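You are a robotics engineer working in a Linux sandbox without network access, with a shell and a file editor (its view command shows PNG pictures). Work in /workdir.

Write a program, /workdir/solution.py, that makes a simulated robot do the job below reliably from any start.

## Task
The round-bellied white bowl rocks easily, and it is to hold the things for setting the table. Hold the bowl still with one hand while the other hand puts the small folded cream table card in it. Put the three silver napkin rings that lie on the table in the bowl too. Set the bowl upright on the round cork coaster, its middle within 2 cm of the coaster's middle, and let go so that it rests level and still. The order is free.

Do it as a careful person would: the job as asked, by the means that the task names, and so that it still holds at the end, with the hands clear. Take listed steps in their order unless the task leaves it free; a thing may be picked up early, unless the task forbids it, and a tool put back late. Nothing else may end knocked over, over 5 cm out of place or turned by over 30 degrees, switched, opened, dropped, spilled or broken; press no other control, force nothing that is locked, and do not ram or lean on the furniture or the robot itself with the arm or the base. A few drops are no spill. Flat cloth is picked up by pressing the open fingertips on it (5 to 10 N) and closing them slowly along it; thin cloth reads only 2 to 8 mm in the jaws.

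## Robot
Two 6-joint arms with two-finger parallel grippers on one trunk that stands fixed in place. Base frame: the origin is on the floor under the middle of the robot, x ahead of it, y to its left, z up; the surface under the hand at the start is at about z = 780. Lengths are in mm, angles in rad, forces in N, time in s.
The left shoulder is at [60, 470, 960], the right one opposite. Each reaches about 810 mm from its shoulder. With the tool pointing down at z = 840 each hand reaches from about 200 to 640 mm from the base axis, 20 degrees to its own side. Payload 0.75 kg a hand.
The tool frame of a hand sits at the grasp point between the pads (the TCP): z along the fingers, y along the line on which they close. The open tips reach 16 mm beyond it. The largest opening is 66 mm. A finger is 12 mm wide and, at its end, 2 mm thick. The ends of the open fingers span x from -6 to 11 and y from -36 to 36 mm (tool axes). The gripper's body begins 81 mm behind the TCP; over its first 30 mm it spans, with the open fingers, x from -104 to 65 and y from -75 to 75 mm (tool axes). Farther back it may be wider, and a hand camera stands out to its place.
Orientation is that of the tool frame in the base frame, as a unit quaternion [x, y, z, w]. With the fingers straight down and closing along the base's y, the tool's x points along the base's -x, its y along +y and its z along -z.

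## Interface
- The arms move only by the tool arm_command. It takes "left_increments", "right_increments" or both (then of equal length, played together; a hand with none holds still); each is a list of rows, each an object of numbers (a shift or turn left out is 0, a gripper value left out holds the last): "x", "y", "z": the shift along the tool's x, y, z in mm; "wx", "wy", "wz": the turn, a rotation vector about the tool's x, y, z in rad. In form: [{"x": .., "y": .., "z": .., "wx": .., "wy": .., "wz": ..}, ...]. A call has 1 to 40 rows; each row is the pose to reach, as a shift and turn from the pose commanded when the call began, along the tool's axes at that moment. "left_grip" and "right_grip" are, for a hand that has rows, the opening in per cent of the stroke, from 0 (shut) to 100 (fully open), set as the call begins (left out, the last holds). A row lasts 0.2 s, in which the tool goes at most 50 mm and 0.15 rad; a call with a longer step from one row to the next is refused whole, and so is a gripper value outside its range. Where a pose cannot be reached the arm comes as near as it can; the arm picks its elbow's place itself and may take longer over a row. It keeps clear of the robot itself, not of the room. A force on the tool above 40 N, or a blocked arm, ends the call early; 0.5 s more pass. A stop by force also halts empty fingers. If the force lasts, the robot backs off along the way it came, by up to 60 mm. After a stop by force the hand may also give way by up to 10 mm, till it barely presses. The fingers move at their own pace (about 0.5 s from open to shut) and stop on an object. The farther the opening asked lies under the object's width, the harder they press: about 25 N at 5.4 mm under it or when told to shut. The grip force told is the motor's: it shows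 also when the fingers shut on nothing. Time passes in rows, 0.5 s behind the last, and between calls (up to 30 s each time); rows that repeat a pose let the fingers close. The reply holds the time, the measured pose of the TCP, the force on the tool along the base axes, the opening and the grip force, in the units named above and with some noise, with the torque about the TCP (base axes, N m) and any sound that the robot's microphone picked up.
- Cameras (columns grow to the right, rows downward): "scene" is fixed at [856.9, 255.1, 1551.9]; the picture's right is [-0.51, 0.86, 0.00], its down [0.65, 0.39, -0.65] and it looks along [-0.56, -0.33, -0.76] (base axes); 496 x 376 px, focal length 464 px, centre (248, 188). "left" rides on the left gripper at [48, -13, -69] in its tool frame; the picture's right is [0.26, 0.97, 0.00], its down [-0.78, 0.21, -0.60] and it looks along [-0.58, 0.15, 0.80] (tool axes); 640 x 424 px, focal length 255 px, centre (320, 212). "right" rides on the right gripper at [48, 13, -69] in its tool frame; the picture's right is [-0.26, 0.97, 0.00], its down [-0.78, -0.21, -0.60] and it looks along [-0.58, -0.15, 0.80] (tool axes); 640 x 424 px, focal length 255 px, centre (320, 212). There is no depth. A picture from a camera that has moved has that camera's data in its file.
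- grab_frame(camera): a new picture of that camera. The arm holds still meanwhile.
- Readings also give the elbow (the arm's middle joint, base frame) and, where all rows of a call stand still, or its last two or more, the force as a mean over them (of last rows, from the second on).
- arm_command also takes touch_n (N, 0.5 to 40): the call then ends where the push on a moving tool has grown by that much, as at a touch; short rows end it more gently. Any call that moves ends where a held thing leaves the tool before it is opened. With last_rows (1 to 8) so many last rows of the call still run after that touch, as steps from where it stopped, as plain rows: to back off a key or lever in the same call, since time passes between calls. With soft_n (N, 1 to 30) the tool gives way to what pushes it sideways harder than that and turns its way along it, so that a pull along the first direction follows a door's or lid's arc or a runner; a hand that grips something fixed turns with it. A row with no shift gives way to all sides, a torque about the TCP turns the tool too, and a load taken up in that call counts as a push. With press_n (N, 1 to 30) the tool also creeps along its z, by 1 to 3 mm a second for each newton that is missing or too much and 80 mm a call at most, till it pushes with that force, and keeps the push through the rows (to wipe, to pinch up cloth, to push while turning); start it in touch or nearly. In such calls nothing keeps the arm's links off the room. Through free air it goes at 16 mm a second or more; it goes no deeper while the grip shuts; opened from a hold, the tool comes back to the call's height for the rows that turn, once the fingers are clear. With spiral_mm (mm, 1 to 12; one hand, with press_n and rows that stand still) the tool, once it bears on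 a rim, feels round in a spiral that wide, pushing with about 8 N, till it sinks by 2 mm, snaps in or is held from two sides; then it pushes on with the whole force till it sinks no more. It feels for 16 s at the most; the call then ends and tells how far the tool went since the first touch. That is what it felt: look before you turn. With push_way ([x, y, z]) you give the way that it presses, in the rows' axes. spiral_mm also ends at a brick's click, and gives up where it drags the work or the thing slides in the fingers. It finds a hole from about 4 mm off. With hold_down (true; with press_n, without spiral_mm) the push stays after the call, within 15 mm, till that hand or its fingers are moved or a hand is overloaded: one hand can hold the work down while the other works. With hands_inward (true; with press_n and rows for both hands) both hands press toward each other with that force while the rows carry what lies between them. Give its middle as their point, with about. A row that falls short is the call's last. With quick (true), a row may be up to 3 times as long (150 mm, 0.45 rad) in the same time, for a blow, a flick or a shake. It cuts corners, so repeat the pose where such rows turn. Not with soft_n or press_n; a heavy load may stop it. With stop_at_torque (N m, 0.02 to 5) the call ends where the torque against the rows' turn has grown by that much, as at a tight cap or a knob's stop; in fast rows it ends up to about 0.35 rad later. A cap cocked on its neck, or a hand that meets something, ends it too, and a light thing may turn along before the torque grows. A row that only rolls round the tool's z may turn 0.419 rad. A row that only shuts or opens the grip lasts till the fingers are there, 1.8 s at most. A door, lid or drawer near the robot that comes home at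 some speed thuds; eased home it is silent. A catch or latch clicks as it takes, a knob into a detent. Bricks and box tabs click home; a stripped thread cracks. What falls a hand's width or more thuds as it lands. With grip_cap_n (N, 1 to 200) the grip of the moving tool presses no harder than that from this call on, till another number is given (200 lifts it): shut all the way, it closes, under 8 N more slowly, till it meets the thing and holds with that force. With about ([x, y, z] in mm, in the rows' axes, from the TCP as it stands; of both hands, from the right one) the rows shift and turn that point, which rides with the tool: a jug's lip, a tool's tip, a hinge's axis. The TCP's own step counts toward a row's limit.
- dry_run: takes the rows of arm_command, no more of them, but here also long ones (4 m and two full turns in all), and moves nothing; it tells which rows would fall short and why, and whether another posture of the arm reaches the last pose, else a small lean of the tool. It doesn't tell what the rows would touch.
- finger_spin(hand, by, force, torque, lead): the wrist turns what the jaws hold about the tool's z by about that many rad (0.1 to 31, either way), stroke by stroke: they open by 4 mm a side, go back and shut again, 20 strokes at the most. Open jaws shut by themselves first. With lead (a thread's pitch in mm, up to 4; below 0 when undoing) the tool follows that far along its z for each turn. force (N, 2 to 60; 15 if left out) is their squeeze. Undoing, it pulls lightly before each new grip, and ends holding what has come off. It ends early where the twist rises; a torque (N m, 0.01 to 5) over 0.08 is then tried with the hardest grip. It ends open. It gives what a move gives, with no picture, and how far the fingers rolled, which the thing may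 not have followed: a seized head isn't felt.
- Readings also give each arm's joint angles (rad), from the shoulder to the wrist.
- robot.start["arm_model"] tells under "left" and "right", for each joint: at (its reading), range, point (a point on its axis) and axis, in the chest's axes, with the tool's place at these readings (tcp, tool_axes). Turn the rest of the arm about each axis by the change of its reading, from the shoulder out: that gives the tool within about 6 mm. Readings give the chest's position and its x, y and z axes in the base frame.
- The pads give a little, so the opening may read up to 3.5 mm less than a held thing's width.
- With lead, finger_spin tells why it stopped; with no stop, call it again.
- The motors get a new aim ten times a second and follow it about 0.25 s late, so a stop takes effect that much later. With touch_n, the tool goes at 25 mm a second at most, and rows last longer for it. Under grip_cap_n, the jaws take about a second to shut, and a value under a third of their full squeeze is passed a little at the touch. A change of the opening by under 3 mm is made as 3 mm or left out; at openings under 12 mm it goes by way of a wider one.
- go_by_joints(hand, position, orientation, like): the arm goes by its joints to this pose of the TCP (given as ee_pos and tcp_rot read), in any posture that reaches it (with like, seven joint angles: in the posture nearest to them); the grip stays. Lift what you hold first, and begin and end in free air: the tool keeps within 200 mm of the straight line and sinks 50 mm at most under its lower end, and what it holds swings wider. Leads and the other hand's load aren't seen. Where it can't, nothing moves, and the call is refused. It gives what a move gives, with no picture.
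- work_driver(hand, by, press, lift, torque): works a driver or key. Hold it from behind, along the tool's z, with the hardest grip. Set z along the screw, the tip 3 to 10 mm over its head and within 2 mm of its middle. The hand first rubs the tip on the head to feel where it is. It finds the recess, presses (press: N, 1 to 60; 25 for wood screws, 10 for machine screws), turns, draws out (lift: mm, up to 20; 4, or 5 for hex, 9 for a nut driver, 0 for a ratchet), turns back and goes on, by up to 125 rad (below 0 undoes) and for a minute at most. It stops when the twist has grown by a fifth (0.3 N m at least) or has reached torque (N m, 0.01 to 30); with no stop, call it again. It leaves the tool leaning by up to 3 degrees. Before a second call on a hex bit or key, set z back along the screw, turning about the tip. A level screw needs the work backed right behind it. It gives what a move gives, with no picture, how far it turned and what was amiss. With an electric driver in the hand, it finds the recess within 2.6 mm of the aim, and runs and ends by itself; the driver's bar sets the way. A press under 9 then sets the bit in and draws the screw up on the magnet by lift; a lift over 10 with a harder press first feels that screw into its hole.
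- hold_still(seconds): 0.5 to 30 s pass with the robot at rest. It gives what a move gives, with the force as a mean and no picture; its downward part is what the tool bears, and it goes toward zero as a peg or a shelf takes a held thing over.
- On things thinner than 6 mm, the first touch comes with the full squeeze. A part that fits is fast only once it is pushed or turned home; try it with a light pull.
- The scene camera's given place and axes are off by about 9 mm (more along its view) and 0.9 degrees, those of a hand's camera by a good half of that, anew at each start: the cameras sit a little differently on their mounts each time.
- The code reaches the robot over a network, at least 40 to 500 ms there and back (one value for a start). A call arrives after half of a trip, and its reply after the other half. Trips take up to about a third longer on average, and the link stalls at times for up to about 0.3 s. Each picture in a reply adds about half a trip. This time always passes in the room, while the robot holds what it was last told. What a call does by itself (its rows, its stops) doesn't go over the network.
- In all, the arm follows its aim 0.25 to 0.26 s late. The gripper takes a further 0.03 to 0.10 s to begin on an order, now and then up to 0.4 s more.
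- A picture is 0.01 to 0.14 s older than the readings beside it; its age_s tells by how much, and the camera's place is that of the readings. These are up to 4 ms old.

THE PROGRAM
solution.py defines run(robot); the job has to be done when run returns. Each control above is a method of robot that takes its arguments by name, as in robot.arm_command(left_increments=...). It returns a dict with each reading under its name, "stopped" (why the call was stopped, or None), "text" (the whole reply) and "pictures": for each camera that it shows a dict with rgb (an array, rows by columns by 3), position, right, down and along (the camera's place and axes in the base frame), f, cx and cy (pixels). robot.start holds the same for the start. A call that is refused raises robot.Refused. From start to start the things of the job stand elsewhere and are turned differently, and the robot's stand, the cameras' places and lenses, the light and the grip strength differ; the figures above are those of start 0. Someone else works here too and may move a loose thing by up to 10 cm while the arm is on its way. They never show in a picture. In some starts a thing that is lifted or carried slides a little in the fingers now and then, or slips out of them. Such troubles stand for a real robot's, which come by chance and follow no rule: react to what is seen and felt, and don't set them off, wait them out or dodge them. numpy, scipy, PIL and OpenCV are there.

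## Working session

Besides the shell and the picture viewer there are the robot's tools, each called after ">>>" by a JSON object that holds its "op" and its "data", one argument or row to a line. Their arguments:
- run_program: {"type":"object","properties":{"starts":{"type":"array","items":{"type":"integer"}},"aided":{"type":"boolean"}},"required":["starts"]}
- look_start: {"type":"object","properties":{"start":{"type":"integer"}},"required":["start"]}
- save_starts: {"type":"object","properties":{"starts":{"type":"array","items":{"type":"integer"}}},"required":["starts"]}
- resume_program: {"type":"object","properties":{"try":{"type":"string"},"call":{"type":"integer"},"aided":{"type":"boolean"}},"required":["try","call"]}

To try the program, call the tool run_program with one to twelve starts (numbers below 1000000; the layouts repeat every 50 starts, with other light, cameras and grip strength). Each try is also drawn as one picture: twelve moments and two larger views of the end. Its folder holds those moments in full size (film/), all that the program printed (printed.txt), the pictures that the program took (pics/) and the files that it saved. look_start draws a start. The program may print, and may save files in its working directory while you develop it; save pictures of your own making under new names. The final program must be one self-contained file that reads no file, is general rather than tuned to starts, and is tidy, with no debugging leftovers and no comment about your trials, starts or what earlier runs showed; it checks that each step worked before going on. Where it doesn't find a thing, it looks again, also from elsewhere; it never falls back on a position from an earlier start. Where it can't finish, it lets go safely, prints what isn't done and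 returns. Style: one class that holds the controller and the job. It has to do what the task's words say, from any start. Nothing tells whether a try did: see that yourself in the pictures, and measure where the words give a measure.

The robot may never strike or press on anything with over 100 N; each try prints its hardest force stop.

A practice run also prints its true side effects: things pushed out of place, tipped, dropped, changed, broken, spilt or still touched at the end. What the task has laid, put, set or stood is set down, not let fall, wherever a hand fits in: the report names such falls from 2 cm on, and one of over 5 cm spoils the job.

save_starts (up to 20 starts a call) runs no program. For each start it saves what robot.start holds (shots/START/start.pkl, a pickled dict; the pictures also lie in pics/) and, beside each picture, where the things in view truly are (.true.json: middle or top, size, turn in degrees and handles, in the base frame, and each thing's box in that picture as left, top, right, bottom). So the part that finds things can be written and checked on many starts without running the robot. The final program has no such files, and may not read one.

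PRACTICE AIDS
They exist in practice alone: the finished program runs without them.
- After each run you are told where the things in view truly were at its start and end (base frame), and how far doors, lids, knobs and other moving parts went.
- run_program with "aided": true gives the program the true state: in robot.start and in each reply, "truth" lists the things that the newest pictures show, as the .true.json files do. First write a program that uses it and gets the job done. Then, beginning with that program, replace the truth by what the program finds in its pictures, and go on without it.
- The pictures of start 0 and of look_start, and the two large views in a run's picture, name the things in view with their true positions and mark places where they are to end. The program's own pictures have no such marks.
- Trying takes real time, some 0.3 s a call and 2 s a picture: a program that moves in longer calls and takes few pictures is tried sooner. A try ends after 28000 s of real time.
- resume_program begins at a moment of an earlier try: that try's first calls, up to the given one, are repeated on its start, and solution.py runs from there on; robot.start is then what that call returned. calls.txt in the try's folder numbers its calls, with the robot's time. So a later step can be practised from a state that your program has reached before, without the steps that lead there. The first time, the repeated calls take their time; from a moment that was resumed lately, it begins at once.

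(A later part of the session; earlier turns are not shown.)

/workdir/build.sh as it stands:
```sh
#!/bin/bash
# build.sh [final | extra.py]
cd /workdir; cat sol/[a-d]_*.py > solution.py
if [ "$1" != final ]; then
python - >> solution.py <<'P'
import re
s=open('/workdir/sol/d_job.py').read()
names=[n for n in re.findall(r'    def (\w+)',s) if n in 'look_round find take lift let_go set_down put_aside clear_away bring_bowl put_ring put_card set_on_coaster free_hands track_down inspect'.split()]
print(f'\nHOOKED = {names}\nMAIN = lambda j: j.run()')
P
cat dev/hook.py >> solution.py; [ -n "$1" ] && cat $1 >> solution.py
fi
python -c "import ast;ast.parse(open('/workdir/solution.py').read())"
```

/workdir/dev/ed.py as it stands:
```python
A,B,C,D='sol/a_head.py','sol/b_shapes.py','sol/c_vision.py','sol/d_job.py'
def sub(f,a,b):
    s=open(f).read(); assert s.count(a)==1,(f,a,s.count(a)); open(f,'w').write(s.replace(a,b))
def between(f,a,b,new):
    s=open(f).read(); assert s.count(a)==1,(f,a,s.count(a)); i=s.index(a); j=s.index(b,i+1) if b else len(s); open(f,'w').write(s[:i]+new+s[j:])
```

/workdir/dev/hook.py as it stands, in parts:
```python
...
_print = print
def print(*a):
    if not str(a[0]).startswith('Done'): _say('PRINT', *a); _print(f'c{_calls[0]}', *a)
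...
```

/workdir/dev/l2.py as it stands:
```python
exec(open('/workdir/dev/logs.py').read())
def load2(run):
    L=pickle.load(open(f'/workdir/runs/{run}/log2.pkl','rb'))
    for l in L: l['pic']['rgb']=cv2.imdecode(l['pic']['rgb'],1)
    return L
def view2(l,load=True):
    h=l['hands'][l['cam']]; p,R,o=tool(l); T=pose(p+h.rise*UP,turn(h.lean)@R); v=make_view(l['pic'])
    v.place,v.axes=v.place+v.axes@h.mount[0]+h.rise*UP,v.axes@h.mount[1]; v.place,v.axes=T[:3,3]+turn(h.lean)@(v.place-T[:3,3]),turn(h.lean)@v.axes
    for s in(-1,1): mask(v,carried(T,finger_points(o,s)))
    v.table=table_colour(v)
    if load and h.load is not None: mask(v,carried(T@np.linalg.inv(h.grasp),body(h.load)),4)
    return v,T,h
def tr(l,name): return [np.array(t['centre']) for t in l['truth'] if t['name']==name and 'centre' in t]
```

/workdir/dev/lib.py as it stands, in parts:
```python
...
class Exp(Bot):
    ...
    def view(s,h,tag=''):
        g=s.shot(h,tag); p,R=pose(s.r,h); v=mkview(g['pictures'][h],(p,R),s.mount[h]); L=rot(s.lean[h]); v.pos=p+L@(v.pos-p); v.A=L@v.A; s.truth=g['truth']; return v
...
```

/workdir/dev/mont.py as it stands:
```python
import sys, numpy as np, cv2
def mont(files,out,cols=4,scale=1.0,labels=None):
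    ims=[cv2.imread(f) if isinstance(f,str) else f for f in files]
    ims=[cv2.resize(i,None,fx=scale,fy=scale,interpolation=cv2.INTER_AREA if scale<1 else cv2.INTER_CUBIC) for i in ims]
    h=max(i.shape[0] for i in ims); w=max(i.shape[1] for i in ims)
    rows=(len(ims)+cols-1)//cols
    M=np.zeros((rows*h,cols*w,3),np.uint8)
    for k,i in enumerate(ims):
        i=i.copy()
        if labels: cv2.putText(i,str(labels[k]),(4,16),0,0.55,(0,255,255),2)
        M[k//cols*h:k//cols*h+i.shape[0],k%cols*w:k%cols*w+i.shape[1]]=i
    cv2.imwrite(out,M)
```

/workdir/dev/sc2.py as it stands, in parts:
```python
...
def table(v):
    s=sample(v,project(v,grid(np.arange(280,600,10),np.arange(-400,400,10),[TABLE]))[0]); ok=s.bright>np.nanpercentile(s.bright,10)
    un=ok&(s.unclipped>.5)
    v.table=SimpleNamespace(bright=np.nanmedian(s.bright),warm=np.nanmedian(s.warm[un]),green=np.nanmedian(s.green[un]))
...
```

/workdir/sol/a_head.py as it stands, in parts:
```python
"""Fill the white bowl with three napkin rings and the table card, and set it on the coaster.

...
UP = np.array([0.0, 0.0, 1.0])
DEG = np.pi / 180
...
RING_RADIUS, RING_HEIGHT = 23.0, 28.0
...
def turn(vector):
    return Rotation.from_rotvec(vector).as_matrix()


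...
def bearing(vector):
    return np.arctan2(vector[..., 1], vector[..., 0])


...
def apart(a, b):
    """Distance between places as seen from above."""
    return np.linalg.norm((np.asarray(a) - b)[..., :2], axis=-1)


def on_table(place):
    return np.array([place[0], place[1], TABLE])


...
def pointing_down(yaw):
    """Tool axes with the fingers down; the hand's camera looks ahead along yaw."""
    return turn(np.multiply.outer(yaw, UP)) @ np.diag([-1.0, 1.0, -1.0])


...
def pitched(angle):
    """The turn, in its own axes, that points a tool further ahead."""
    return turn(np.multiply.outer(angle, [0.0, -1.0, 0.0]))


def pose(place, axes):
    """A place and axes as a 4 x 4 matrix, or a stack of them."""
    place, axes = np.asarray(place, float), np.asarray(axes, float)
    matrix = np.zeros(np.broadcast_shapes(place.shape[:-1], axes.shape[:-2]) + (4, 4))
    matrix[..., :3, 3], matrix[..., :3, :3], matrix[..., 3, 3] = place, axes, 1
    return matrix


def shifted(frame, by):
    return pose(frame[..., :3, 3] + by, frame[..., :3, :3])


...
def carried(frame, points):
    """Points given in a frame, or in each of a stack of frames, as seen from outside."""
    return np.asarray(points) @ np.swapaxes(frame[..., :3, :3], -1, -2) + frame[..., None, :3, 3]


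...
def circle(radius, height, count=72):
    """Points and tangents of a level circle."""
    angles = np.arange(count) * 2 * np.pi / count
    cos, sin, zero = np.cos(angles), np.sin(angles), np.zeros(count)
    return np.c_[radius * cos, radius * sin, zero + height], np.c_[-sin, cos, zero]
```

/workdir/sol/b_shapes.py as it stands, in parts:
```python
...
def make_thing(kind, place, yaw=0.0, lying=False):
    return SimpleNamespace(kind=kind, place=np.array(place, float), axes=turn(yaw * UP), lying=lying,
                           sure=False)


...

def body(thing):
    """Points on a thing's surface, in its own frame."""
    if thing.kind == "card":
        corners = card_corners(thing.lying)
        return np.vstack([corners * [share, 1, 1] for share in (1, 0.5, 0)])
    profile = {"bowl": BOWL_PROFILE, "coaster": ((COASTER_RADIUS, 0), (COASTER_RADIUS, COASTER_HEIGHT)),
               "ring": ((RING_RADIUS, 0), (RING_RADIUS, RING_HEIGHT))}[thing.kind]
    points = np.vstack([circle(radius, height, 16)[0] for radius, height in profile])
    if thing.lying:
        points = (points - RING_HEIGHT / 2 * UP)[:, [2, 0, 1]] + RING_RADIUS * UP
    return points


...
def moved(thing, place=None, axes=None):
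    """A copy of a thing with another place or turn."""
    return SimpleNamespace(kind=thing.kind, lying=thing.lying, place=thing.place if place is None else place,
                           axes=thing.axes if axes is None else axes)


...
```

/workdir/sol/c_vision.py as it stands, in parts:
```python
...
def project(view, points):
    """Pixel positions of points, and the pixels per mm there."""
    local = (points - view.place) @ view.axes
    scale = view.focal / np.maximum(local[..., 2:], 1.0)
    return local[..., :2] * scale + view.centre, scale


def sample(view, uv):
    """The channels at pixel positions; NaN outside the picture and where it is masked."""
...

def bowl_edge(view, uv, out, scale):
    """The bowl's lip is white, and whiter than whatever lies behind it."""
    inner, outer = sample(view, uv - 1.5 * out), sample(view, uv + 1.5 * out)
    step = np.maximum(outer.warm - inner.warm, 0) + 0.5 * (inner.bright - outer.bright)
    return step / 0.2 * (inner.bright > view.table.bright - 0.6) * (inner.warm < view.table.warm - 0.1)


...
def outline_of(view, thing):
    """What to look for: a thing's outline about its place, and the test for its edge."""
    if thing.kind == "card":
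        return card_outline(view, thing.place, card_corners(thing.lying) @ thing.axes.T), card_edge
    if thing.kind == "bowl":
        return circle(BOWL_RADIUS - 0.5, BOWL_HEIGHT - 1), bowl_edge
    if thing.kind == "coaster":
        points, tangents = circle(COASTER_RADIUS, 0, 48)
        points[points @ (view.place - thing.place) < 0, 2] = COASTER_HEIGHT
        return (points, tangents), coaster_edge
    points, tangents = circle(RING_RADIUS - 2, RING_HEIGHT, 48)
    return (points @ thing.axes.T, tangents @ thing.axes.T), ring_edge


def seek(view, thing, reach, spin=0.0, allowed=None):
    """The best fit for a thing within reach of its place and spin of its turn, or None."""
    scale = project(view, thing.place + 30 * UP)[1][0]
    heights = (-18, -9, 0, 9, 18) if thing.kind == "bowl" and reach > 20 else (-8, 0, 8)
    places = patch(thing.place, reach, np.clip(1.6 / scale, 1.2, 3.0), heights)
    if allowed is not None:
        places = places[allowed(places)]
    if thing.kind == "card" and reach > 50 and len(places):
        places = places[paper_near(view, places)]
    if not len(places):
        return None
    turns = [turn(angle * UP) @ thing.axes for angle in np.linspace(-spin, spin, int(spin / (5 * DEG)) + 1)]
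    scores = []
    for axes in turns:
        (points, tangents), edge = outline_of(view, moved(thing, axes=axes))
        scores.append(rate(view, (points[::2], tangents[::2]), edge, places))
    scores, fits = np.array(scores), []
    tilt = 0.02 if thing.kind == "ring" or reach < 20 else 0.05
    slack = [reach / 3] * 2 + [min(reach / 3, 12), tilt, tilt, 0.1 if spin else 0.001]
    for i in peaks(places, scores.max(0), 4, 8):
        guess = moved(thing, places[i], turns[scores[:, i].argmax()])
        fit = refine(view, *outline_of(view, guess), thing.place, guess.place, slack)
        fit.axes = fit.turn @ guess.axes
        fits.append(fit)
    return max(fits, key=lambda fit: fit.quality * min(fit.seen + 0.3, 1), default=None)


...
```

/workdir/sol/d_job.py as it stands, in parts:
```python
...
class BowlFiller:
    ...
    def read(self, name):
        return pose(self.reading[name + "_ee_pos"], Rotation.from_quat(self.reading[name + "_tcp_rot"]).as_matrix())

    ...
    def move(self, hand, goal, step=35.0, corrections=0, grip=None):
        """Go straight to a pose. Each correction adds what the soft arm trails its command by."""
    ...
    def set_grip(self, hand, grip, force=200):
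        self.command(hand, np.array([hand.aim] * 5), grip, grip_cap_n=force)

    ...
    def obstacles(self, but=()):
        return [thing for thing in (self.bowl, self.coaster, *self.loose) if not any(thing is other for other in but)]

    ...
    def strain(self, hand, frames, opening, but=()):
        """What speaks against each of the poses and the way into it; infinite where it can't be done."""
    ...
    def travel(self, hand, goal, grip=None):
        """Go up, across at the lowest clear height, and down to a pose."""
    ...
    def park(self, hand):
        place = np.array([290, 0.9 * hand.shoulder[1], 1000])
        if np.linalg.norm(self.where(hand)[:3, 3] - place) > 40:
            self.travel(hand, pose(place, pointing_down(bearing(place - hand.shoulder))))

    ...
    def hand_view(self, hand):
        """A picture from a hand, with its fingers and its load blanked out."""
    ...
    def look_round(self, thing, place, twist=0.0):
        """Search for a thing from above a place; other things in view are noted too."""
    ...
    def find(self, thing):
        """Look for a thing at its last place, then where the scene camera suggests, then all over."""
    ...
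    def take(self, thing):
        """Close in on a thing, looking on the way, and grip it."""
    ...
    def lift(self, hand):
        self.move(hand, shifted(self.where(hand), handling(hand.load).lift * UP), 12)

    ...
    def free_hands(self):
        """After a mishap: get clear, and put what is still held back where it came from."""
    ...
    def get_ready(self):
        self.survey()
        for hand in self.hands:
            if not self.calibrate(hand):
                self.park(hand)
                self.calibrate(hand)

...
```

```bash
cd /workdir; for s in 52 81; do grep TRUE runs/033_start$s/trace.txt | tail -1 | cut -c13-; done; for d in runs/028_start35 runs/031_start54 runs/031_start82; do grep -B9 -A7 "PRINT.*ring slipped" $d/trace.txt | cut -c8-150 | sed 's/  */ /g' | grep -v "free_hands\|find\|look_round\|track_down"; echo; done
```

```text
  TRUE after bowl [ 506. -292.  820.] tilt 0 card[ -1. -13. 845.]t87 ring[ 29.  24. 829.]t42 ring[  1. -12. 808.]t0 ring[-21.  27. 826.]t27
  TRUE after bowl [ 502. -305.  820.] tilt 0 card[ -2. -13. 846.]t92 ring[ 31.  16. 826.]t26 ring[-20.  33. 830.]t39
c100 cmd l 10 [269. 127. 923.] o 65.6 F [ 10. -14. -1.]
c101 cmd l 3 [271. 125. 903.] o 65.6 F [ 3. -2. 6.]
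c102 seek #29 ring 35 q0.95 s1.00 [283. 134. 778.] d [12. 8. -2.] tilt [-0. 0.] 0.0s
c103 cmd l 5 [280. 132. 848.] o 65.6 F [ 1. -2. 6.]
c104 seek #30 ring 15 q0.93 s1.00 [285. 133. 780.] d [ 2. -1. -0.] tilt [-0. -0.] 0.0s
c105 cmd l 5 [281. 133. 812.] o 65.6 F [-1. 1. 6.]
c106 cmd l 5 [282. 133. 812.] o 45.1 F [ 2. -4. 11.]
c106 lift left
c107 cmd l 5 [279. 137. 836.] o 35.9 F [ 1. -0. -10.]
c107 PRINT Mishap: the ring slipped out of the left hand.
c108 cmd l 5 [280. 137. 837.] o 36.7 F [ 1. -2. -9.]
c109 cmd l 7 [280. 137. 920.] o 36.7 F [-0. -1. -9.]
c110 cmd l 19 [260. 170. 987.] o 65.6 F [ 9. -13. 1.]

c 32 cmd l 7 [336. 263. 933.] o 66.0 F [-11. 8. -0.]
c 33 cmd l 3 [342. 259. 902.] o 66.0 F [ 2. -2. 8.]
c 34 seek #12 ring 35 q0.92 s1.00 [343. 269. 778.] d [ 5. 6. -2.] tilt [0. 0.] 0.1s
c 35 cmd l 5 [345. 267. 848.] o 66.0 F [ 3. -2. 7.]
c 36 seek #13 ring 15 q0.83 s1.00 [343. 269. 779.] d [ 0. -0. -1.] tilt [-0. 0.] 0.0s
c 37 cmd l 5 [346. 268. 812.] o 66.0 F [ 3. -1. 8.]
c 38 cmd l 5 [346. 268. 812.] o 45.0 F [-2. 2. 10.]
c 38 lift left
c 39 cmd l 5 [342. 270. 838.] o 0.0 F [ 3. -2. 1.] stopped in row 5 (left hand): the held thing left the tool; the commanded pose is now
c 39 PRINT Mishap: the ring slipped out of the left hand.
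c 40 cmd l 5 [341. 270. 838.] o 36.0 F [-5. 4. -1.]
c 41 cmd l 8 [340. 270. 922.] o 36.0 F [ -0. -0. -10.]
c 42 cmd l 4 [309. 294. 988.] o 66.0 F [ 12. -10. 0.]

c 53 cmd l 2 [527. 217. 932.] o 66.0 F [ 3. -3. 6.]
c 54 cmd l 3 [527. 217. 898.] o 66.0 F [ 4. -3. 7.]
c 55 seek #17 ring 35 q0.90 s1.00 [530. 232. 779.] d [ 5. 12. -1.] tilt [ 0. -1.] 0.1s
c 56 cmd l 5 [533. 229. 847.] o 66.0 F [ 4. -3. 5.]
c 57 seek #18 ring 15 q0.71 s1.00 [529. 234. 780.] d [-2. 1. -0.] tilt [ 0. -0.] 0.0s
c 58 cmd l 5 [532. 233. 811.] o 66.0 F [ 5. -3. 5.]
c 59 cmd l 5 [532. 233. 810.] o 44.5 F [11. -6. 9.]
c 59 lift left
c 60 cmd l 5 [528. 234. 828.] o 0.0 F [-7. 4. 0.] stopped in row 5 (left hand): the held thing left the tool; the commanded pose is now
c 60 PRINT Mishap: the ring slipped out of the left hand.
c 61 cmd l 5 [528. 234. 828.] o 36.0 F [-6. 2. -0.]
c 62 cmd l 8 [528. 234. 904.] o 36.0 F [-1. -0. -8.]
c 63 cmd l 2 [526. 234. 941.] o 36.0 F [-11. 5. -6.]

c 66 cmd l 9 [520. 225. 932.] o 66.0 F [-19. 10. -3.]
c 67 cmd l 3 [523. 224. 902.] o 66.0 F [ 4. -2. 5.]
c 68 seek #20 ring 35 q0.91 s1.00 [520. 228. 777.] d [-2. 3. -3.] tilt [0. 0.] 0.1s
c 69 cmd l 5 [521. 225. 845.] o 66.0 F [ 4. -2. 6.]
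c 70 seek #21 ring 15 q0.91 s1.00 [517. 229. 781.] d [-2. 1. 1.] tilt [0. 0.] 0.0s
c 71 cmd l 5 [519. 226. 812.] o 66.0 F [ 3. -2. 4.]
c 72 cmd l 5 [518. 226. 810.] o 44.0 F [10. -5. 9.]
c 72 lift left
c 73 cmd l 5 [513. 228. 829.] o 0.0 F [-10. 3. -2.] stopped in row 5 (left hand): the held thing left the tool; the commanded pose is 
c 73 PRINT Mishap: the ring slipped out of the left hand.
c 74 cmd l 5 [514. 229. 829.] o 36.0 F [ 3. -2. 1.]
c 75 cmd l 8 [514. 228. 908.] o 36.0 F [-2. 1. -8.]
c 76 cmd l 9 [478. 248. 983.] o 66.0 F [ 18. -10. 2.]
```

```bash
cd /workdir && cat > /tmp/e6.py <<'P'
exec(open('/workdir/dev/ed.py').read())
sub(C,'''    points, tangents = circle(RING_RADIUS - 2, RING_HEIGHT, 48)
''','''    points, tangents = circle(RING_RADIUS - 2, RING_HEIGHT, 48)
    if thing.lying:  # the upper parts of both its lips
        points = on_its_side(np.vstack([points, points * [1, 1, 0]]))
        tangents = np.vstack([tangents, tangents])[:, [2, 0, 1]]
        points, tangents = points[points[:, 2] > 20], tangents[points[:, 2] > 20]
''')
sub(B,'''    if thing.lying:
        points = (points - RING_HEIGHT / 2 * UP)[:, [2, 0, 1]] + RING_RADIUS * UP
    return points
''','''    return on_its_side(points) if thing.lying else points
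''')
sub(B,'''def body(thing):''','''def on_its_side(points):
    """Where points of a ring are once it lies with its axis along x."""
    return (points - RING_HEIGHT / 2 * UP)[:, [2, 0, 1]] + RING_RADIUS * UP


def body(thing):''')
P
python /tmp/e6.py; cat > dev/x_ring.py <<'P'
def truth(j):
    return [(np.array(t['centre']),round(t['yaw']),t['tilt']) for t in j.robot.grab_frame(camera='scene')['truth'] if t['name']=='napkin ring']
def MAIN(j):
    j.get_ready()
    for t in j.obstacles():
        if not t.sure: j.find(t)
    for ring in sorted(j.loose[:3],key=lambda r:-r.place[1])[:2]:
      try:
        h=j.take(ring); j.lift(h); p=np.arcsin(-h.grasp[2,0]); P=ring.place
        mid=carried(np.linalg.inv(h.grasp),body(ring)).mean(0)
        Fs=np.array([pose(P+50*UP-a@mid,a) for a in pointing_down(np.arange(0,360,15)*DEG)@turn([68*DEG,0,0])]+[pose(P+50*UP-a@mid,a) for a in pointing_down(np.arange(0,360,15)*DEG)@pitched(p+62*DEG)])
        c=j.strain(h,Fs,60); F=Fs[c.argmin()]; _print(c.argmin(),c.min())
        if not np.isfinite(c.min()): j.free_hands(); continue
        j.travel(h,shifted(F,50*UP)); j.move(h,F); h.load=None; j.set_grip(h,100); j.move(h,shifted(F,90*UP)); j.park(h)
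        _print(truth(j))
        for tw in(0,70*DEG): ring.sure=False; j.look_round(ring,P,tw); ring.place=P
        for back in (80,):
            T=min(truth(j),key=lambda t:apart(t[0],P))[0]
            j.travel(h,pose(T+back*UP,pointing_down(bearing(T-h.shoulder)))); j.hand_view(h); j.park(h)
      except RuntimeError as e: print(e); j.free_hands()
P
./build.sh dev/x_ring.py
```

```text
(no output)
```

>>> {"op": "run_program", "data": {
  "starts": [51,69,73],
  "aided": true
}}

```text
start 51: the program ran to its end; ended at 94 s after 59 calls; force stops 0; side effects: none; picture: runs/034_start51/film.png
truly, at the start (base frame, mm): cereal bowl middle [518.0, -103.0, 814.0], turned -125.0 degrees; table card middle [351.0, 98.0, 808.0], turned -166.0 degrees; bowl top [518.0, -103.0, 788.0], turned -125.0 degrees; napkin ring middle [451.0, 77.0, 794.0], turned 135.0 degrees; napkin ring middle [455.0, 279.0, 794.0], turned -114.0 degrees; napkin ring middle [459.0, 208.0, 794.0], turned -85.0 degrees; coaster top [530.0, -354.0, 786.0], turned 175.0 degrees; coaster middle [530.0, -354.0, 783.0], turned 175.0 degrees
truly, at the end (base frame, mm): cereal bowl middle [518.0, -103.0, 814.0], turned -125.0 degrees; table card middle [351.0, 98.0, 808.0], turned -166.0 degrees; bowl top [518.0, -103.0, 788.0], turned -125.0 degrees; napkin ring middle [451.0, 77.0, 794.0], turned 135.0 degrees; napkin ring middle [412.0, 295.0, 803.0], turned -174.0 degrees; napkin ring middle [436.0, 234.0, 802.0], turned 174.0 degrees; coaster top [530.0, -354.0, 786.0], turned 175.0 degrees; coaster middle [530.0, -354.0, 783.0], turned 175.0 degrees; medium white pumpkin middle [695.0, 415.0, 833.0], turned -172.0 degrees
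truly, parts that move: lighter gas slider slides from 0 (shut) to 12 (open) mm: 0 at the start, 0 to 0 on the way, 0 at the end
42 5.2919009634899545
[(array([451.,  77., 794.]), 135, 0), (array([412., 295., 803.]), -174, 90), (array([459., 208., 794.]), -85, 0)]
41 37.34691048483475
[(array([451.,  77., 794.]), 135, 0), (array([412., 295., 803.]), -174, 90), (array([436., 234., 802.]), 174, 90)]

start 69: the program ran to its end; ended at 96 s after 58 calls; force stops 0; side effects: none; picture: runs/034_start69/film.png
truly, at the start (base frame, mm): cereal bowl middle [440.0, -88.0, 814.0], turned -87.0 degrees; table card middle [270.0, 224.0, 808.0], turned 19.0 degrees; bowl top [440.0, -88.0, 788.0], turned -87.0 degrees; napkin ring middle [565.0, 68.0, 794.0], turned 150.0 degrees; napkin ring middle [304.0, 307.0, 794.0], turned 20.0 degrees; napkin ring middle [439.0, 202.0, 794.0], turned -52.0 degrees; coaster top [438.0, -301.0, 786.0], turned 91.0 degrees; medium white pumpkin middle [645.0, 465.0, 833.0], turned -172.0 degrees; dark carved bookend middle [739.0, 174.0, 878.0], turned -180.0 degrees; coaster middle [438.0, -301.0, 783.0], turned 91.0 degrees; short tan coverless book middle [742.0, 34.0, 853.0], turned 0.0 degrees
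truly, at the end (base frame, mm): cereal bowl middle [440.0, -88.0, 814.0], turned -87.0 degrees; table card middle [269.0, 206.0, 808.0], turned -2.0 degrees; bowl top [440.0, -88.0, 788.0], turned -87.0 degrees; napkin ring middle [565.0, 68.0, 794.0], turned 150.0 degrees; napkin ring middle [306.0, 260.0, 794.0], turned 23.0 degrees; napkin ring middle [456.0, 254.0, 794.0], turned 96.0 degrees; coaster top [438.0, -301.0, 786.0], turned 91.0 degrees; coaster middle [438.0, -301.0, 783.0], turned 91.0 degrees; medium white pumpkin middle [645.0, 465.0, 833.0], turned -172.0 degrees; green candle lighter middle [675.0, -627.0, 790.0], turned 0.0 degrees
truly, parts that move: lighter gas slider slides from 0 (shut) to 12 (open) mm: 0 at the start, 0 to 0 on the way, 0 at the end; lighter trigger slides from 0 (shut) to 9 (open) mm: -0 at the start, -0 to -0 on the way, -0 at the end
42 4.630282583230333
[(array([565.,  68., 794.]), 150, 0), (array([306., 260., 794.]), 23, 0), (array([439., 202., 794.]), -52, 0)]
41 5.674513325878825
[(array([565.,  68., 794.]), 150, 0), (array([306., 260., 794.]), 23, 0), (array([456., 254., 794.]), 96, 180)]

start 73: the program ran to its end; ended at 99 s after 57 calls; force stops 0; side effects: none; picture: runs/034_start73/film.png
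truly, at the start (base frame, mm): cereal bowl middle [324.0, -204.0, 814.0], turned -104.0 degrees; table card middle [391.0, 147.0, 808.0], turned -113.0 degrees; bowl top [324.0, -204.0, 788.0], turned -104.0 degrees; napkin ring middle [509.0, -3.0, 794.0], turned -58.0 degrees; napkin ring middle [295.0, 198.0, 794.0], turned 21.0 degrees; napkin ring middle [486.0, 173.0, 794.0], turned 127.0 degrees; coaster top [503.0, -344.0, 786.0], turned 101.0 degrees; coaster middle [503.0, -344.0, 783.0], turned 101.0 degrees; thin coverless book middle [743.0, -139.0, 865.0], turned 0.0 degrees; glue-stained coverless book middle [741.0, -110.0, 860.0], turned 0.0 degrees; brown carved bookend middle [746.0, -273.0, 878.0], turned 0.0 degrees; tall coverless book middle [743.0, -78.0, 864.0], turned 0.0 degrees; short pale coverless book middle [743.0, -49.0, 854.0], turned 0.0 degrees
truly, at the end (base frame, mm): cereal bowl middle [324.0, -204.0, 814.0], turned -104.0 degrees; table card middle [391.0, 147.0, 808.0], turned -113.0 degrees; bowl top [324.0, -204.0, 788.0], turned -104.0 degrees; napkin ring middle [509.0, -3.0, 794.0], turned -58.0 degrees; napkin ring middle [295.0, 217.0, 803.0], turned -14.0 degrees; napkin ring middle [489.0, 197.0, 803.0], turned -14.0 degrees; coaster top [503.0, -344.0, 786.0], turned 101.0 degrees; coaster middle [503.0, -344.0, 783.0], turned 101.0 degrees; medium white pumpkin middle [645.0, 415.0, 833.0], turned -172.0 degrees
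truly, parts that move: lighter gas slider slides from 0 (shut) to 12 (open) mm: 0 at the start, 0 to 0 on the way, 0 at the end
41 4.612236503123649
[(array([509.,  -3., 794.]), -58, 0), (array([295., 217., 803.]), -14, 90), (array([486., 173., 794.]), 127, 0)]
41 5.71777668693626
[(array([509.,  -3., 794.]), -58, 0), (array([295., 217., 803.]), -14, 90), (array([489., 197., 803.]), -14, 90)]
```

```bash
cd /workdir && cat > dev/t16.py <<'P'
exec(open('/workdir/dev/l2.py').read())
import glob,time
from mont import mont
np.set_printoptions(precision=0,suppress=True,linewidth=200)
ims=[];lab=[]
for run in ('034_start51','034_start73'):
    L=load2(run)
    for i,l in enumerate(L):
        if l['cam']!='left' or i<3: continue
        R=[t for t in l['truth'] if t['name']=='napkin ring' and t['tilt']==90]
        if not R or l['hands']['left'].load is not None: continue
        v,T,h=view2(l); t=min(R,key=lambda t:apart(np.array(t['centre']),T[:3,3])); c=np.array(t['centre']); P=on_table(c)
        if apart(P,T[:3,3])>110: continue
        far=T[2,3]>940; t0=time.time(); im=l['pic']['rgb'][:,:,::-1].copy(); o=[]
        for ly in(0,1):
            f=seek(v,make_thing('ring',P+[10,10,0],0.,ly),50 if far else 35,np.pi/2*ly); o.append(f'{f.quality:.2f}/{f.seen:.1f} {(f.place-P)}')
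        print(run[-2:],i,far,*o,f"{bearing(f.axes[:,0])/DEG:.0f} vs {t['yaw']:.0f} {time.time()-t0:.1f}s")
        for u in project(v,f.place+outline_of(v,moved(make_thing('ring',P,0.,1),f.place,f.axes))[0][0])[0]: cv2.circle(im,(int(u[0]),int(u[1])),0,(0,255,0),-1)
        u=project(v,c)[0].astype(int); r=45 if far else 90; im=cv2.copyMakeBorder(im,200,200,200,200,0)[u[1]+200-r:u[1]+200+r,u[0]+200-r:u[0]+200+r]
        if im.size: ims.append(cv2.resize(im,(200,200))); lab.append(f'{run[-2:]} {i}')
mont(ims,'/workdir/dev/m.png',7,1,lab)
P
python dev/t16.py
```

```text
51 10 True 0.10/1.0 [28. 17.  2.] 0.14/1.0 [-10.   9.   3.] 10 vs -174 0.9s
51 11 True 0.24/1.0 [-13.  13. -15.] 0.35/1.0 [-9. -6.  9.] 16 vs -174 0.8s
51 13 False 0.12/1.0 [ -2.   2. -10.] 0.17/1.0 [-5.  9. -4.] 10 vs -174 0.7s
51 14 False 0.00/0.0 [10. 10.  0.] 0.00/0.0 [10. 10.  0.] -50 vs -174 0.7s
51 15 False 0.00/0.0 [10. 10.  0.] 0.00/0.0 [10. 10.  0.] -60 vs -174 0.7s
51 17 True 0.12/1.0 [-34.  32.   4.] 0.24/1.0 [-13.   2.   4.] -6 vs 174 0.8s
51 18 True 0.23/1.0 [-4. 11. -7.] 0.39/1.0 [-23.  36.  -0.] 30 vs 174 0.7s
51 20 False 0.15/1.0 [ -0.   9. -10.] 0.19/1.0 [-11.  30.   8.] 50 vs 174 0.7s
73 9 True 0.22/1.0 [-17.   3.  -2.] 0.29/1.0 [-26.  12.  -1.] 75 vs -14 0.8s
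73 10 True 0.48/1.0 [-5. 13. -6.] 0.43/1.0 [ -3.  13. -10.] -4 vs -14 0.7s
73 12 False 0.18/1.0 [-13.  -1.  -6.] 0.23/1.0 [-23.   8.  -3.] 75 vs -14 0.7s
73 16 True 0.16/1.0 [-5. 13. -2.] 0.26/1.0 [ -9.   9. -13.] 71 vs -14 0.8s
73 17 True 0.26/1.0 [-3. 14. -7.] 0.42/1.0 [-4.  8. -3.] -14 vs -14 0.7s
73 19 False 0.15/1.0 [-2.  7. -2.] 0.22/1.0 [ 14. -12.   2.] -40 vs -14 0.7s
```

View /workdir/dev/m.png

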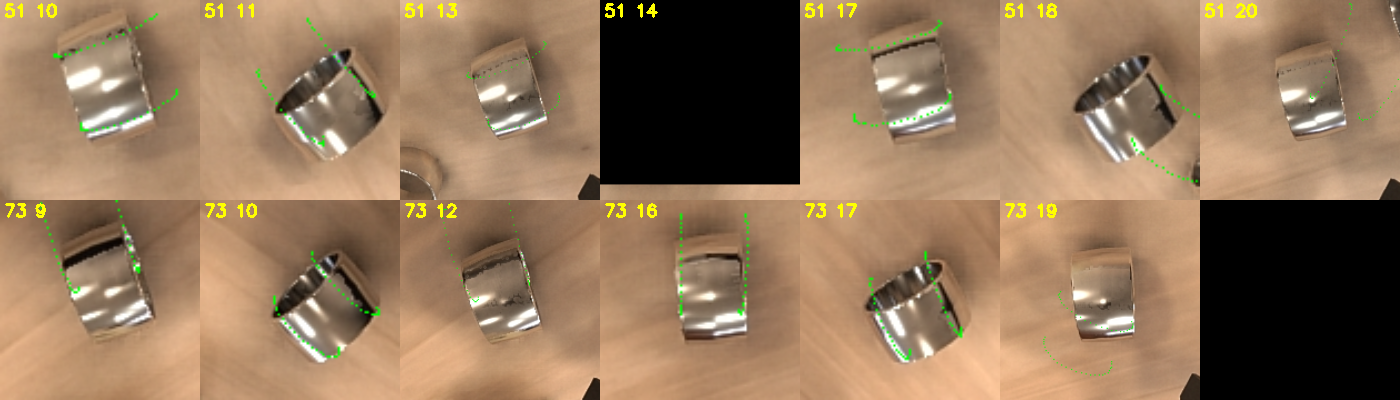

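```bash
cd /workdir && cat > /tmp/e7.py <<'P'
exec(open('/workdir/dev/ed.py').read())
between(C,'''    points, tangents = circle(RING_RADIUS - 2, RING_HEIGHT, 48)
''','''def seek''','''    if thing.lying:  # the upper parts of the ring's two lips
        points, tangents = (part[9:28] for part in circle(RING_RADIUS, 0))
        points = on_its_side(np.vstack([points, points + RING_HEIGHT * UP]))
        tangents = np.vstack([tangents, -tangents])[:, [2, 0, 1]]
        return (points @ thing.axes.T, tangents @ thing.axes.T), lying_ring_edge
    points, tangents = circle(RING_RADIUS - 2, RING_HEIGHT, 48)
    return (points @ thing.axes.T, tangents @ thing.axes.T), ring_edge


''')
sub(C,'''def bowl_edge(''','''def lying_ring_edge(view, uv, out, scale):
    """A ring on its side mirrors the grey room from one lip to the other."""
    middle, inner, outer = (sample(view, uv + k * out) for k in (-10 * scale, -2, 2))
    grey = np.maximum(middle.warm, inner.warm) < view.table.warm - 0.08
    return (outer.warm - inner.warm + 0.2 * abs(inner.bright - outer.bright)) / 0.15 * grey


def bowl_edge(''')
P
python /tmp/e7.py; python dev/t16.py
```

```text
51 10 True 0.10/1.0 [28. 17.  2.] 0.71/1.0 [-8.  4. -4.] -82 vs -174 0.6s
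51 11 True 0.24/1.0 [-13.  13. -15.] 0.64/1.0 [-7.  9. -6.] -83 vs -174 0.5s
51 13 False 0.12/1.0 [ -2.   2. -10.] 0.72/1.0 [-4.  6. -6.] 99 vs -174 0.4sTraceback (most recent call last):
  File "/workdir/dev/t16.py", line 16, in <module>
    f=seek(v,make_thing('ring',P+[10,10,0],0.,ly),50 if far else 35,np.pi/2*ly); o.append(f'{f.quality:.2f}/{f.seen:.1f} {(f.place-P)}')
                                                                                             ^^^^^^^^^
AttributeError: 'NoneType' object has no attribute 'quality'
```

View /workdir/dev/m.png

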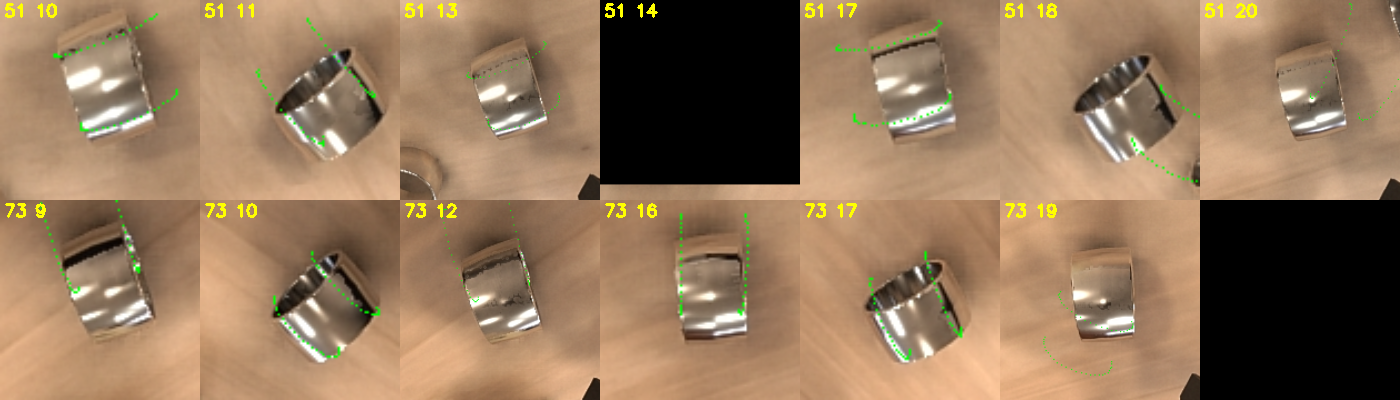

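```bash
cd /workdir && wc -l sol/* && cat build.sh && cat sol/a_head.py sol/b_shapes.py
```

```text
  148 sol/a_head.py
  109 sol/b_shapes.py
  260 sol/c_vision.py
  675 sol/d_job.py
 1192 total
#!/bin/bash
# build.sh [final | extra.py]
cd /workdir; cat sol/[a-d]_*.py > solution.py
if [ "$1" != final ]; then
python - >> solution.py <<'P'
import re
s=open('/workdir/sol/d_job.py').read()
names=[n for n in re.findall(r'    def (\w+)',s) if n in 'look_round find take lift let_go set_down put_aside clear_away bring_bowl put_ring put_card set_on_coaster free_hands track_down inspect'.split()]
print(f'\nHOOKED = {names}\nMAIN = lambda j: j.run()')
P
cat dev/hook.py >> solution.py; [ -n "$1" ] && cat $1 >> solution.py
fi
python -c "import ast;ast.parse(open('/workdir/solution.py').read())"
"""Fill the white bowl with three napkin rings and the table card, and set it on the coaster.

Lengths are in mm and angles in rad. The scene camera tells roughly where things are; each grasp
and set-down is aimed by fitting the thing's outline in the picture of the hand that does it.
"""
from types import SimpleNamespace

import cv2
import numpy as np
from scipy.spatial.transform import Rotation

UP = np.array([0.0, 0.0, 1.0])
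DEG = np.pi / 180
TABLE = 780.0
SHOULDER = {"left": np.array([60.0, 470.0, 960.0]), "right": np.array([60.0, -470.0, 960.0])}
ARM, WRIST = 606.0, 200.0  # from the shoulder to the wrist's centre when stretched, and on to the TCP
PAD_X, TIP_Z = 2.5, 16.0  # middle of the pads and end of the fingers, in the tool frame

# A thing's place is the middle of its foot.
RING_RADIUS, RING_HEIGHT = 23.0, 28.0
CARD_LENGTH, CARD_WIDTH, CARD_HEIGHT = 90.0, 46.0, 55.0
LEAVES = np.array([[0, 1, 2, 3], [0, 1, 4, 5]])  # of the card, as indices of its corners
BOWL_RADIUS, BOWL_HEIGHT = 75.0, 68.0
BOWL_PROFILE = (32, 0), (57, 20), (68, 40), (75, 68)  # radius and height
COASTER_RADIUS, COASTER_HEIGHT = 50.0, 6.0
PLATFORM_EDGE, PLATFORM_TOP = 195.0, 855.0  # the robot's stand
DECOR_EDGE, DECOR_TOP = 640.0, 990.0  # tall things stand along the back of the table
TABLE_CORNERS = (205.0, -580.0), (700.0, 480.0)  # where things are looked for

NEAR_REACH, EASY_REACH, FULL_REACH = 330.0, 560.0, 588.0  # of the wrist, from the shoulder
ROLL_LIMIT = 2.4
LEAST_BEND, MOST_BEND = 0.29, 2.1  # of the wrist, which can't pass through straight
SAG = 16.0  # how far a hand may hang under its command
CENTRED = 13.0  # how far off the coaster's middle the bowl may seem to be
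MOST_STEPS, MOST_SETBACKS = 45, 8

# Per kind of thing: the grip's opening on the way in and to let go (per cent), what it reads when
# it holds (mm), and the lift for carrying.
HANDLING = {
    "ring": SimpleNamespace(wide=100, loose=80, holding=(36, 50), lift=35),
    "card": SimpleNamespace(wide=70, loose=55, holding=(9, 34), lift=35),
    "leaf": SimpleNamespace(wide=58, loose=35, holding=(-2, 28), lift=35),  # of a card that lies
    "bowl": SimpleNamespace(wide=55, loose=42, holding=(1.8, 17), lift=42),
}
LIP_OPENING, LIP_SLIDE = 5.0, 20.0  # a grip that reads less has only the bowl's lip, so much farther out
# The least quality of a fit: in a search, and at the very place where the thing is expected.
CONVINCING = {"ring": 0.56, "card": 0.52, "bowl": 0.5, "coaster": 0.5}
PLAUSIBLE = {"ring": 0.45, "card": 0.38, "bowl": 0.3, "coaster": 0.45}
# One ring stands on the bowl's floor; two lean on the opposite wall, which leaves a hollow for the
# card. Bearing from the held side of the bowl, the ring's middle, its inward lean and the slack in that.
RING_SLOTS = (SimpleNamespace(side=-90 * DEG, radius=11, height=25, lean=0.0, slack=19 * DEG),
              SimpleNamespace(side=40 * DEG, radius=35, height=45, lean=22 * DEG, slack=12 * DEG),
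              SimpleNamespace(side=136 * DEG, radius=35, height=45, lean=22 * DEG, slack=12 * DEG))
# The card's way in under the holding hand, from the bowl's foot: towards that hand, across and up.
CARD_WAY = (-130, 50, 122), (-78, 15, 138), (-52, 0, 128), (-30, -12, 113), (-8, -12, 92), (0, -12, 76)


# ---------------------------------------------------------------- geometry

def turn(vector):
    return Rotation.from_rotvec(vector).as_matrix()


def turn_of(matrix):
    return Rotation.from_matrix(matrix).as_rotvec()


def heading(angle):
    return np.stack([np.cos(angle), np.sin(angle), 0.0 * angle], -1)


def bearing(vector):
    return np.arctan2(vector[..., 1], vector[..., 0])


def wrap(angle):
    return (angle + np.pi) % (2 * np.pi) - np.pi


def apart(a, b):
    """Distance between places as seen from above."""
    return np.linalg.norm((np.asarray(a) - b)[..., :2], axis=-1)


def on_table(place):
    return np.array([place[0], place[1], TABLE])


def leaning(towards, angle):
    """The turn that leans an upright thing by angle towards a bearing."""
    return turn(angle * np.cross(UP, heading(towards)))


def pointing_down(yaw):
    """Tool axes with the fingers down; the hand's camera looks ahead along yaw."""
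    return turn(np.multiply.outer(yaw, UP)) @ np.diag([-1.0, 1.0, -1.0])


def lean_and_yaw(axes):
    """Split tool axes into a level turn and the yaw of pointing_down."""
    across = np.cross(-UP, axes[..., 2])
    lean = across / np.sinc(np.arccos(np.clip(-axes[..., 2:, 2], -1, 1)) / np.pi)
    return lean, bearing(-(turn(-lean) @ axes)[..., 0])


def pitched(angle):
    """The turn, in its own axes, that points a tool further ahead."""
    return turn(np.multiply.outer(angle, [0.0, -1.0, 0.0]))


def pose(place, axes):
    """A place and axes as a 4 x 4 matrix, or a stack of them."""
    place, axes = np.asarray(place, float), np.asarray(axes, float)
    matrix = np.zeros(np.broadcast_shapes(place.shape[:-1], axes.shape[:-2]) + (4, 4))
    matrix[..., :3, 3], matrix[..., :3, :3], matrix[..., 3, 3] = place, axes, 1
    return matrix


def shifted(frame, by):
    return pose(frame[..., :3, 3] + by, frame[..., :3, :3])


def backed(frame, by):
    """A tool pose drawn back along the fingers."""
    return shifted(frame, -by * frame[..., :3, 2])


def carried(frame, points):
    """Points given in a frame, or in each of a stack of frames, as seen from outside."""
    return np.asarray(points) @ np.swapaxes(frame[..., :3, :3], -1, -2) + frame[..., None, :3, 3]


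def grid(xs, ys, zs):
    return np.stack(np.meshgrid(xs, ys, zs, indexing="ij"), -1).reshape(-1, 3).astype(float)


def patch(centre, reach, step, heights=(0,)):
    """Places on a grid round centre."""
    span = np.arange(-(reach // step), reach // step + 1) * step
    offsets = grid(span, span, heights)
    return centre + offsets[apart(offsets, 0) <= reach]


def circle(radius, height, count=72):
    """Points and tangents of a level circle."""
    angles = np.arange(count) * 2 * np.pi / count
    cos, sin, zero = np.cos(angles), np.sin(angles), np.zeros(count)
    return np.c_[radius * cos, radius * sin, zero + height], np.c_[-sin, cos, zero]


# ---------------------------------------------------------------- shapes

def make_thing(kind, place, yaw=0.0, lying=False):
    return SimpleNamespace(kind=kind, place=np.array(place, float), axes=turn(yaw * UP), lying=lying,
                           sure=False)


def card_corners(lying):
    """The two ends of the fold, then the free corners of each leaf; the fold runs along x."""
    x, y = CARD_LENGTH / 2, CARD_WIDTH / 2
    corners = np.array([[-x, 0, CARD_HEIGHT], [x, 0, CARD_HEIGHT],
                        [x, y, 0], [-x, y, 0], [x, -y, 0], [-x, -y, 0]])
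    if lying:
        corners = corners @ turn([np.pi / 2 + np.arctan2(y, CARD_HEIGHT), 0, 0]).T
        corners -= [0, corners[:, 1].min() / 2 + corners[:, 1].max() / 2, corners[:, 2].min()]
    return corners


def on_its_side(points):
    """Where points of a ring are once it lies with its axis along x."""
    return (points - RING_HEIGHT / 2 * UP)[:, [2, 0, 1]] + RING_RADIUS * UP


def body(thing):
    """Points on a thing's surface, in its own frame."""
    if thing.kind == "card":
        corners = card_corners(thing.lying)
        return np.vstack([corners * [share, 1, 1] for share in (1, 0.5, 0)])
    profile = {"bowl": BOWL_PROFILE, "coaster": ((COASTER_RADIUS, 0), (COASTER_RADIUS, COASTER_HEIGHT)),
               "ring": ((RING_RADIUS, 0), (RING_RADIUS, RING_HEIGHT))}[thing.kind]
    points = np.vstack([circle(radius, height, 16)[0] for radius, height in profile])
    return on_its_side(points) if thing.lying else points


def gap(thing, points):
    """How far points are from the box or cylinder round a thing."""
    local, shape = (points - thing.place) @ thing.axes, body(thing)
    if thing.kind == "card" or thing.lying:
        beyond = abs(local) - abs(shape).max(0)
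    else:
        beyond = np.stack([apart(local, 0) - apart(shape, 0).max(), local[..., 2] - shape[:, 2].max()], -1)
    return np.linalg.norm(np.maximum(beyond, 0), axis=-1)


def finger_points(opening, side):
    """Corners of a finger's cross-sections from its tip to the rail, in the tool frame."""
    return np.array([[x, side * (opening / 2 + y), TIP_Z - d] for d in (0, 15, 30, 45, 60, 86)
                     for x in (8.3 + 0.21 * d, -1.4 - 0.35 * d) for y in (0.07 * d, min(2.2 + 0.42 * d, 30))])


def hand_points(opening):
    """Points on a hand's surface, in the tool frame."""
    rail = grid([-33, 0, 33], np.arange(-75, 76, 25), [-70, -100])
    camera = grid([45, 66], [-32, 0, 32], [-62, -82])
    motor = grid([-104, -77, -50], [-22, 22], [-92, -140])
    wrist = grid([-35, 35], [-40, 40], [-160, -230])
    return np.vstack([finger_points(opening, -1), finger_points(opening, 1), rail, camera, motor, wrist])


def finger_outline(opening):
    """The edges of both fingertips as the hand's camera sees them, in the tool frame."""
    points, tangents = [], []
    for side in (-1, 1):
        y = side * (opening / 2 + 0.1)
        for start, way, steps, sense in (
                ([8.34, y + 2.2 * side, 15.84], [0.208, 0.419 * side, -1], range(3, 31, 3), side),
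                ([8.34, y, 15.84], [-1, 0, 0], (3, 5, 7), -side),
                ([-1.41, y, 15.84], [-0.349, 0.094 * side, -1], range(3, 31, 3), -side)):
            points += [start + step * np.array(way) for step in steps]
            tangents += [sense * np.array(way)] * len(steps)
    return np.array(points), np.array(tangents)


def moved(thing, place=None, axes=None):
    """A copy of a thing with another place or turn."""
    return SimpleNamespace(kind=thing.kind, lying=thing.lying, place=thing.place if place is None else place,
                           axes=thing.axes if axes is None else axes)


def handling(thing):
    return HANDLING["leaf" if thing.kind == "card" and thing.lying else thing.kind]


def frame_of(thing):
    return pose(thing.place, thing.axes)


def grips(thing):
    """The tool poses in which a thing can be taken, in its own frame, and what speaks against each."""
    if thing.kind == "bowl":
        sides = np.arange(-180, 180, 10) * DEG
        axes = pointing_down(sides + np.pi / 2) @ turn([-14 * DEG, 0, 0])
        rim = (BOWL_RADIUS - 2) * heading(sides) + (BOWL_HEIGHT - 1) * UP
        return pose(rim - axes @ [PAD_X, 0, TIP_Z - 26], axes), np.zeros(len(sides))
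    if thing.kind == "card" and thing.lying:  # by the faces of the leaf that stands up
        yaw, steeper, pitch = grid([0, 180], range(5, 21, 5), (0, 10, 20, 30, 40)).T * DEG
        fold, edge = card_corners(True)[[0, 3]] * [0, 1, 1]
        axes = turn(np.outer(steeper - 45 * DEG, [1, 0, 0])) @ pointing_down(yaw) @ pitched(pitch)
        dislike = (steeper + 0.05 * yaw + abs(pitch - 20 * DEG)) / DEG
        return pose(0.15 * fold + 0.85 * edge - 20 * heading(yaw), axes), dislike
    if thing.kind == "card":  # squarely across the fold, or the wedge slips out
        yaws = np.array([0, np.pi])
        return pose((CARD_HEIGHT - 12) * UP - 20 * heading(yaws), pointing_down(yaws) @ pitched(20 * DEG)), 0 * yaws
    yaws = (0, 180) if thing.lying else range(0, 360, 15)
    yaw, pitch, side = grid(yaws, range(0, 46, 5), (-8, 0, 8)).T * DEG
    axes = pointing_down(yaw) @ turn(np.c_[side, -pitch, 0 * yaw])
    return pose(21 * UP - axes @ [PAD_X, 0, TIP_Z - 7], axes), (0.2 * pitch + abs(side)) / DEG
```

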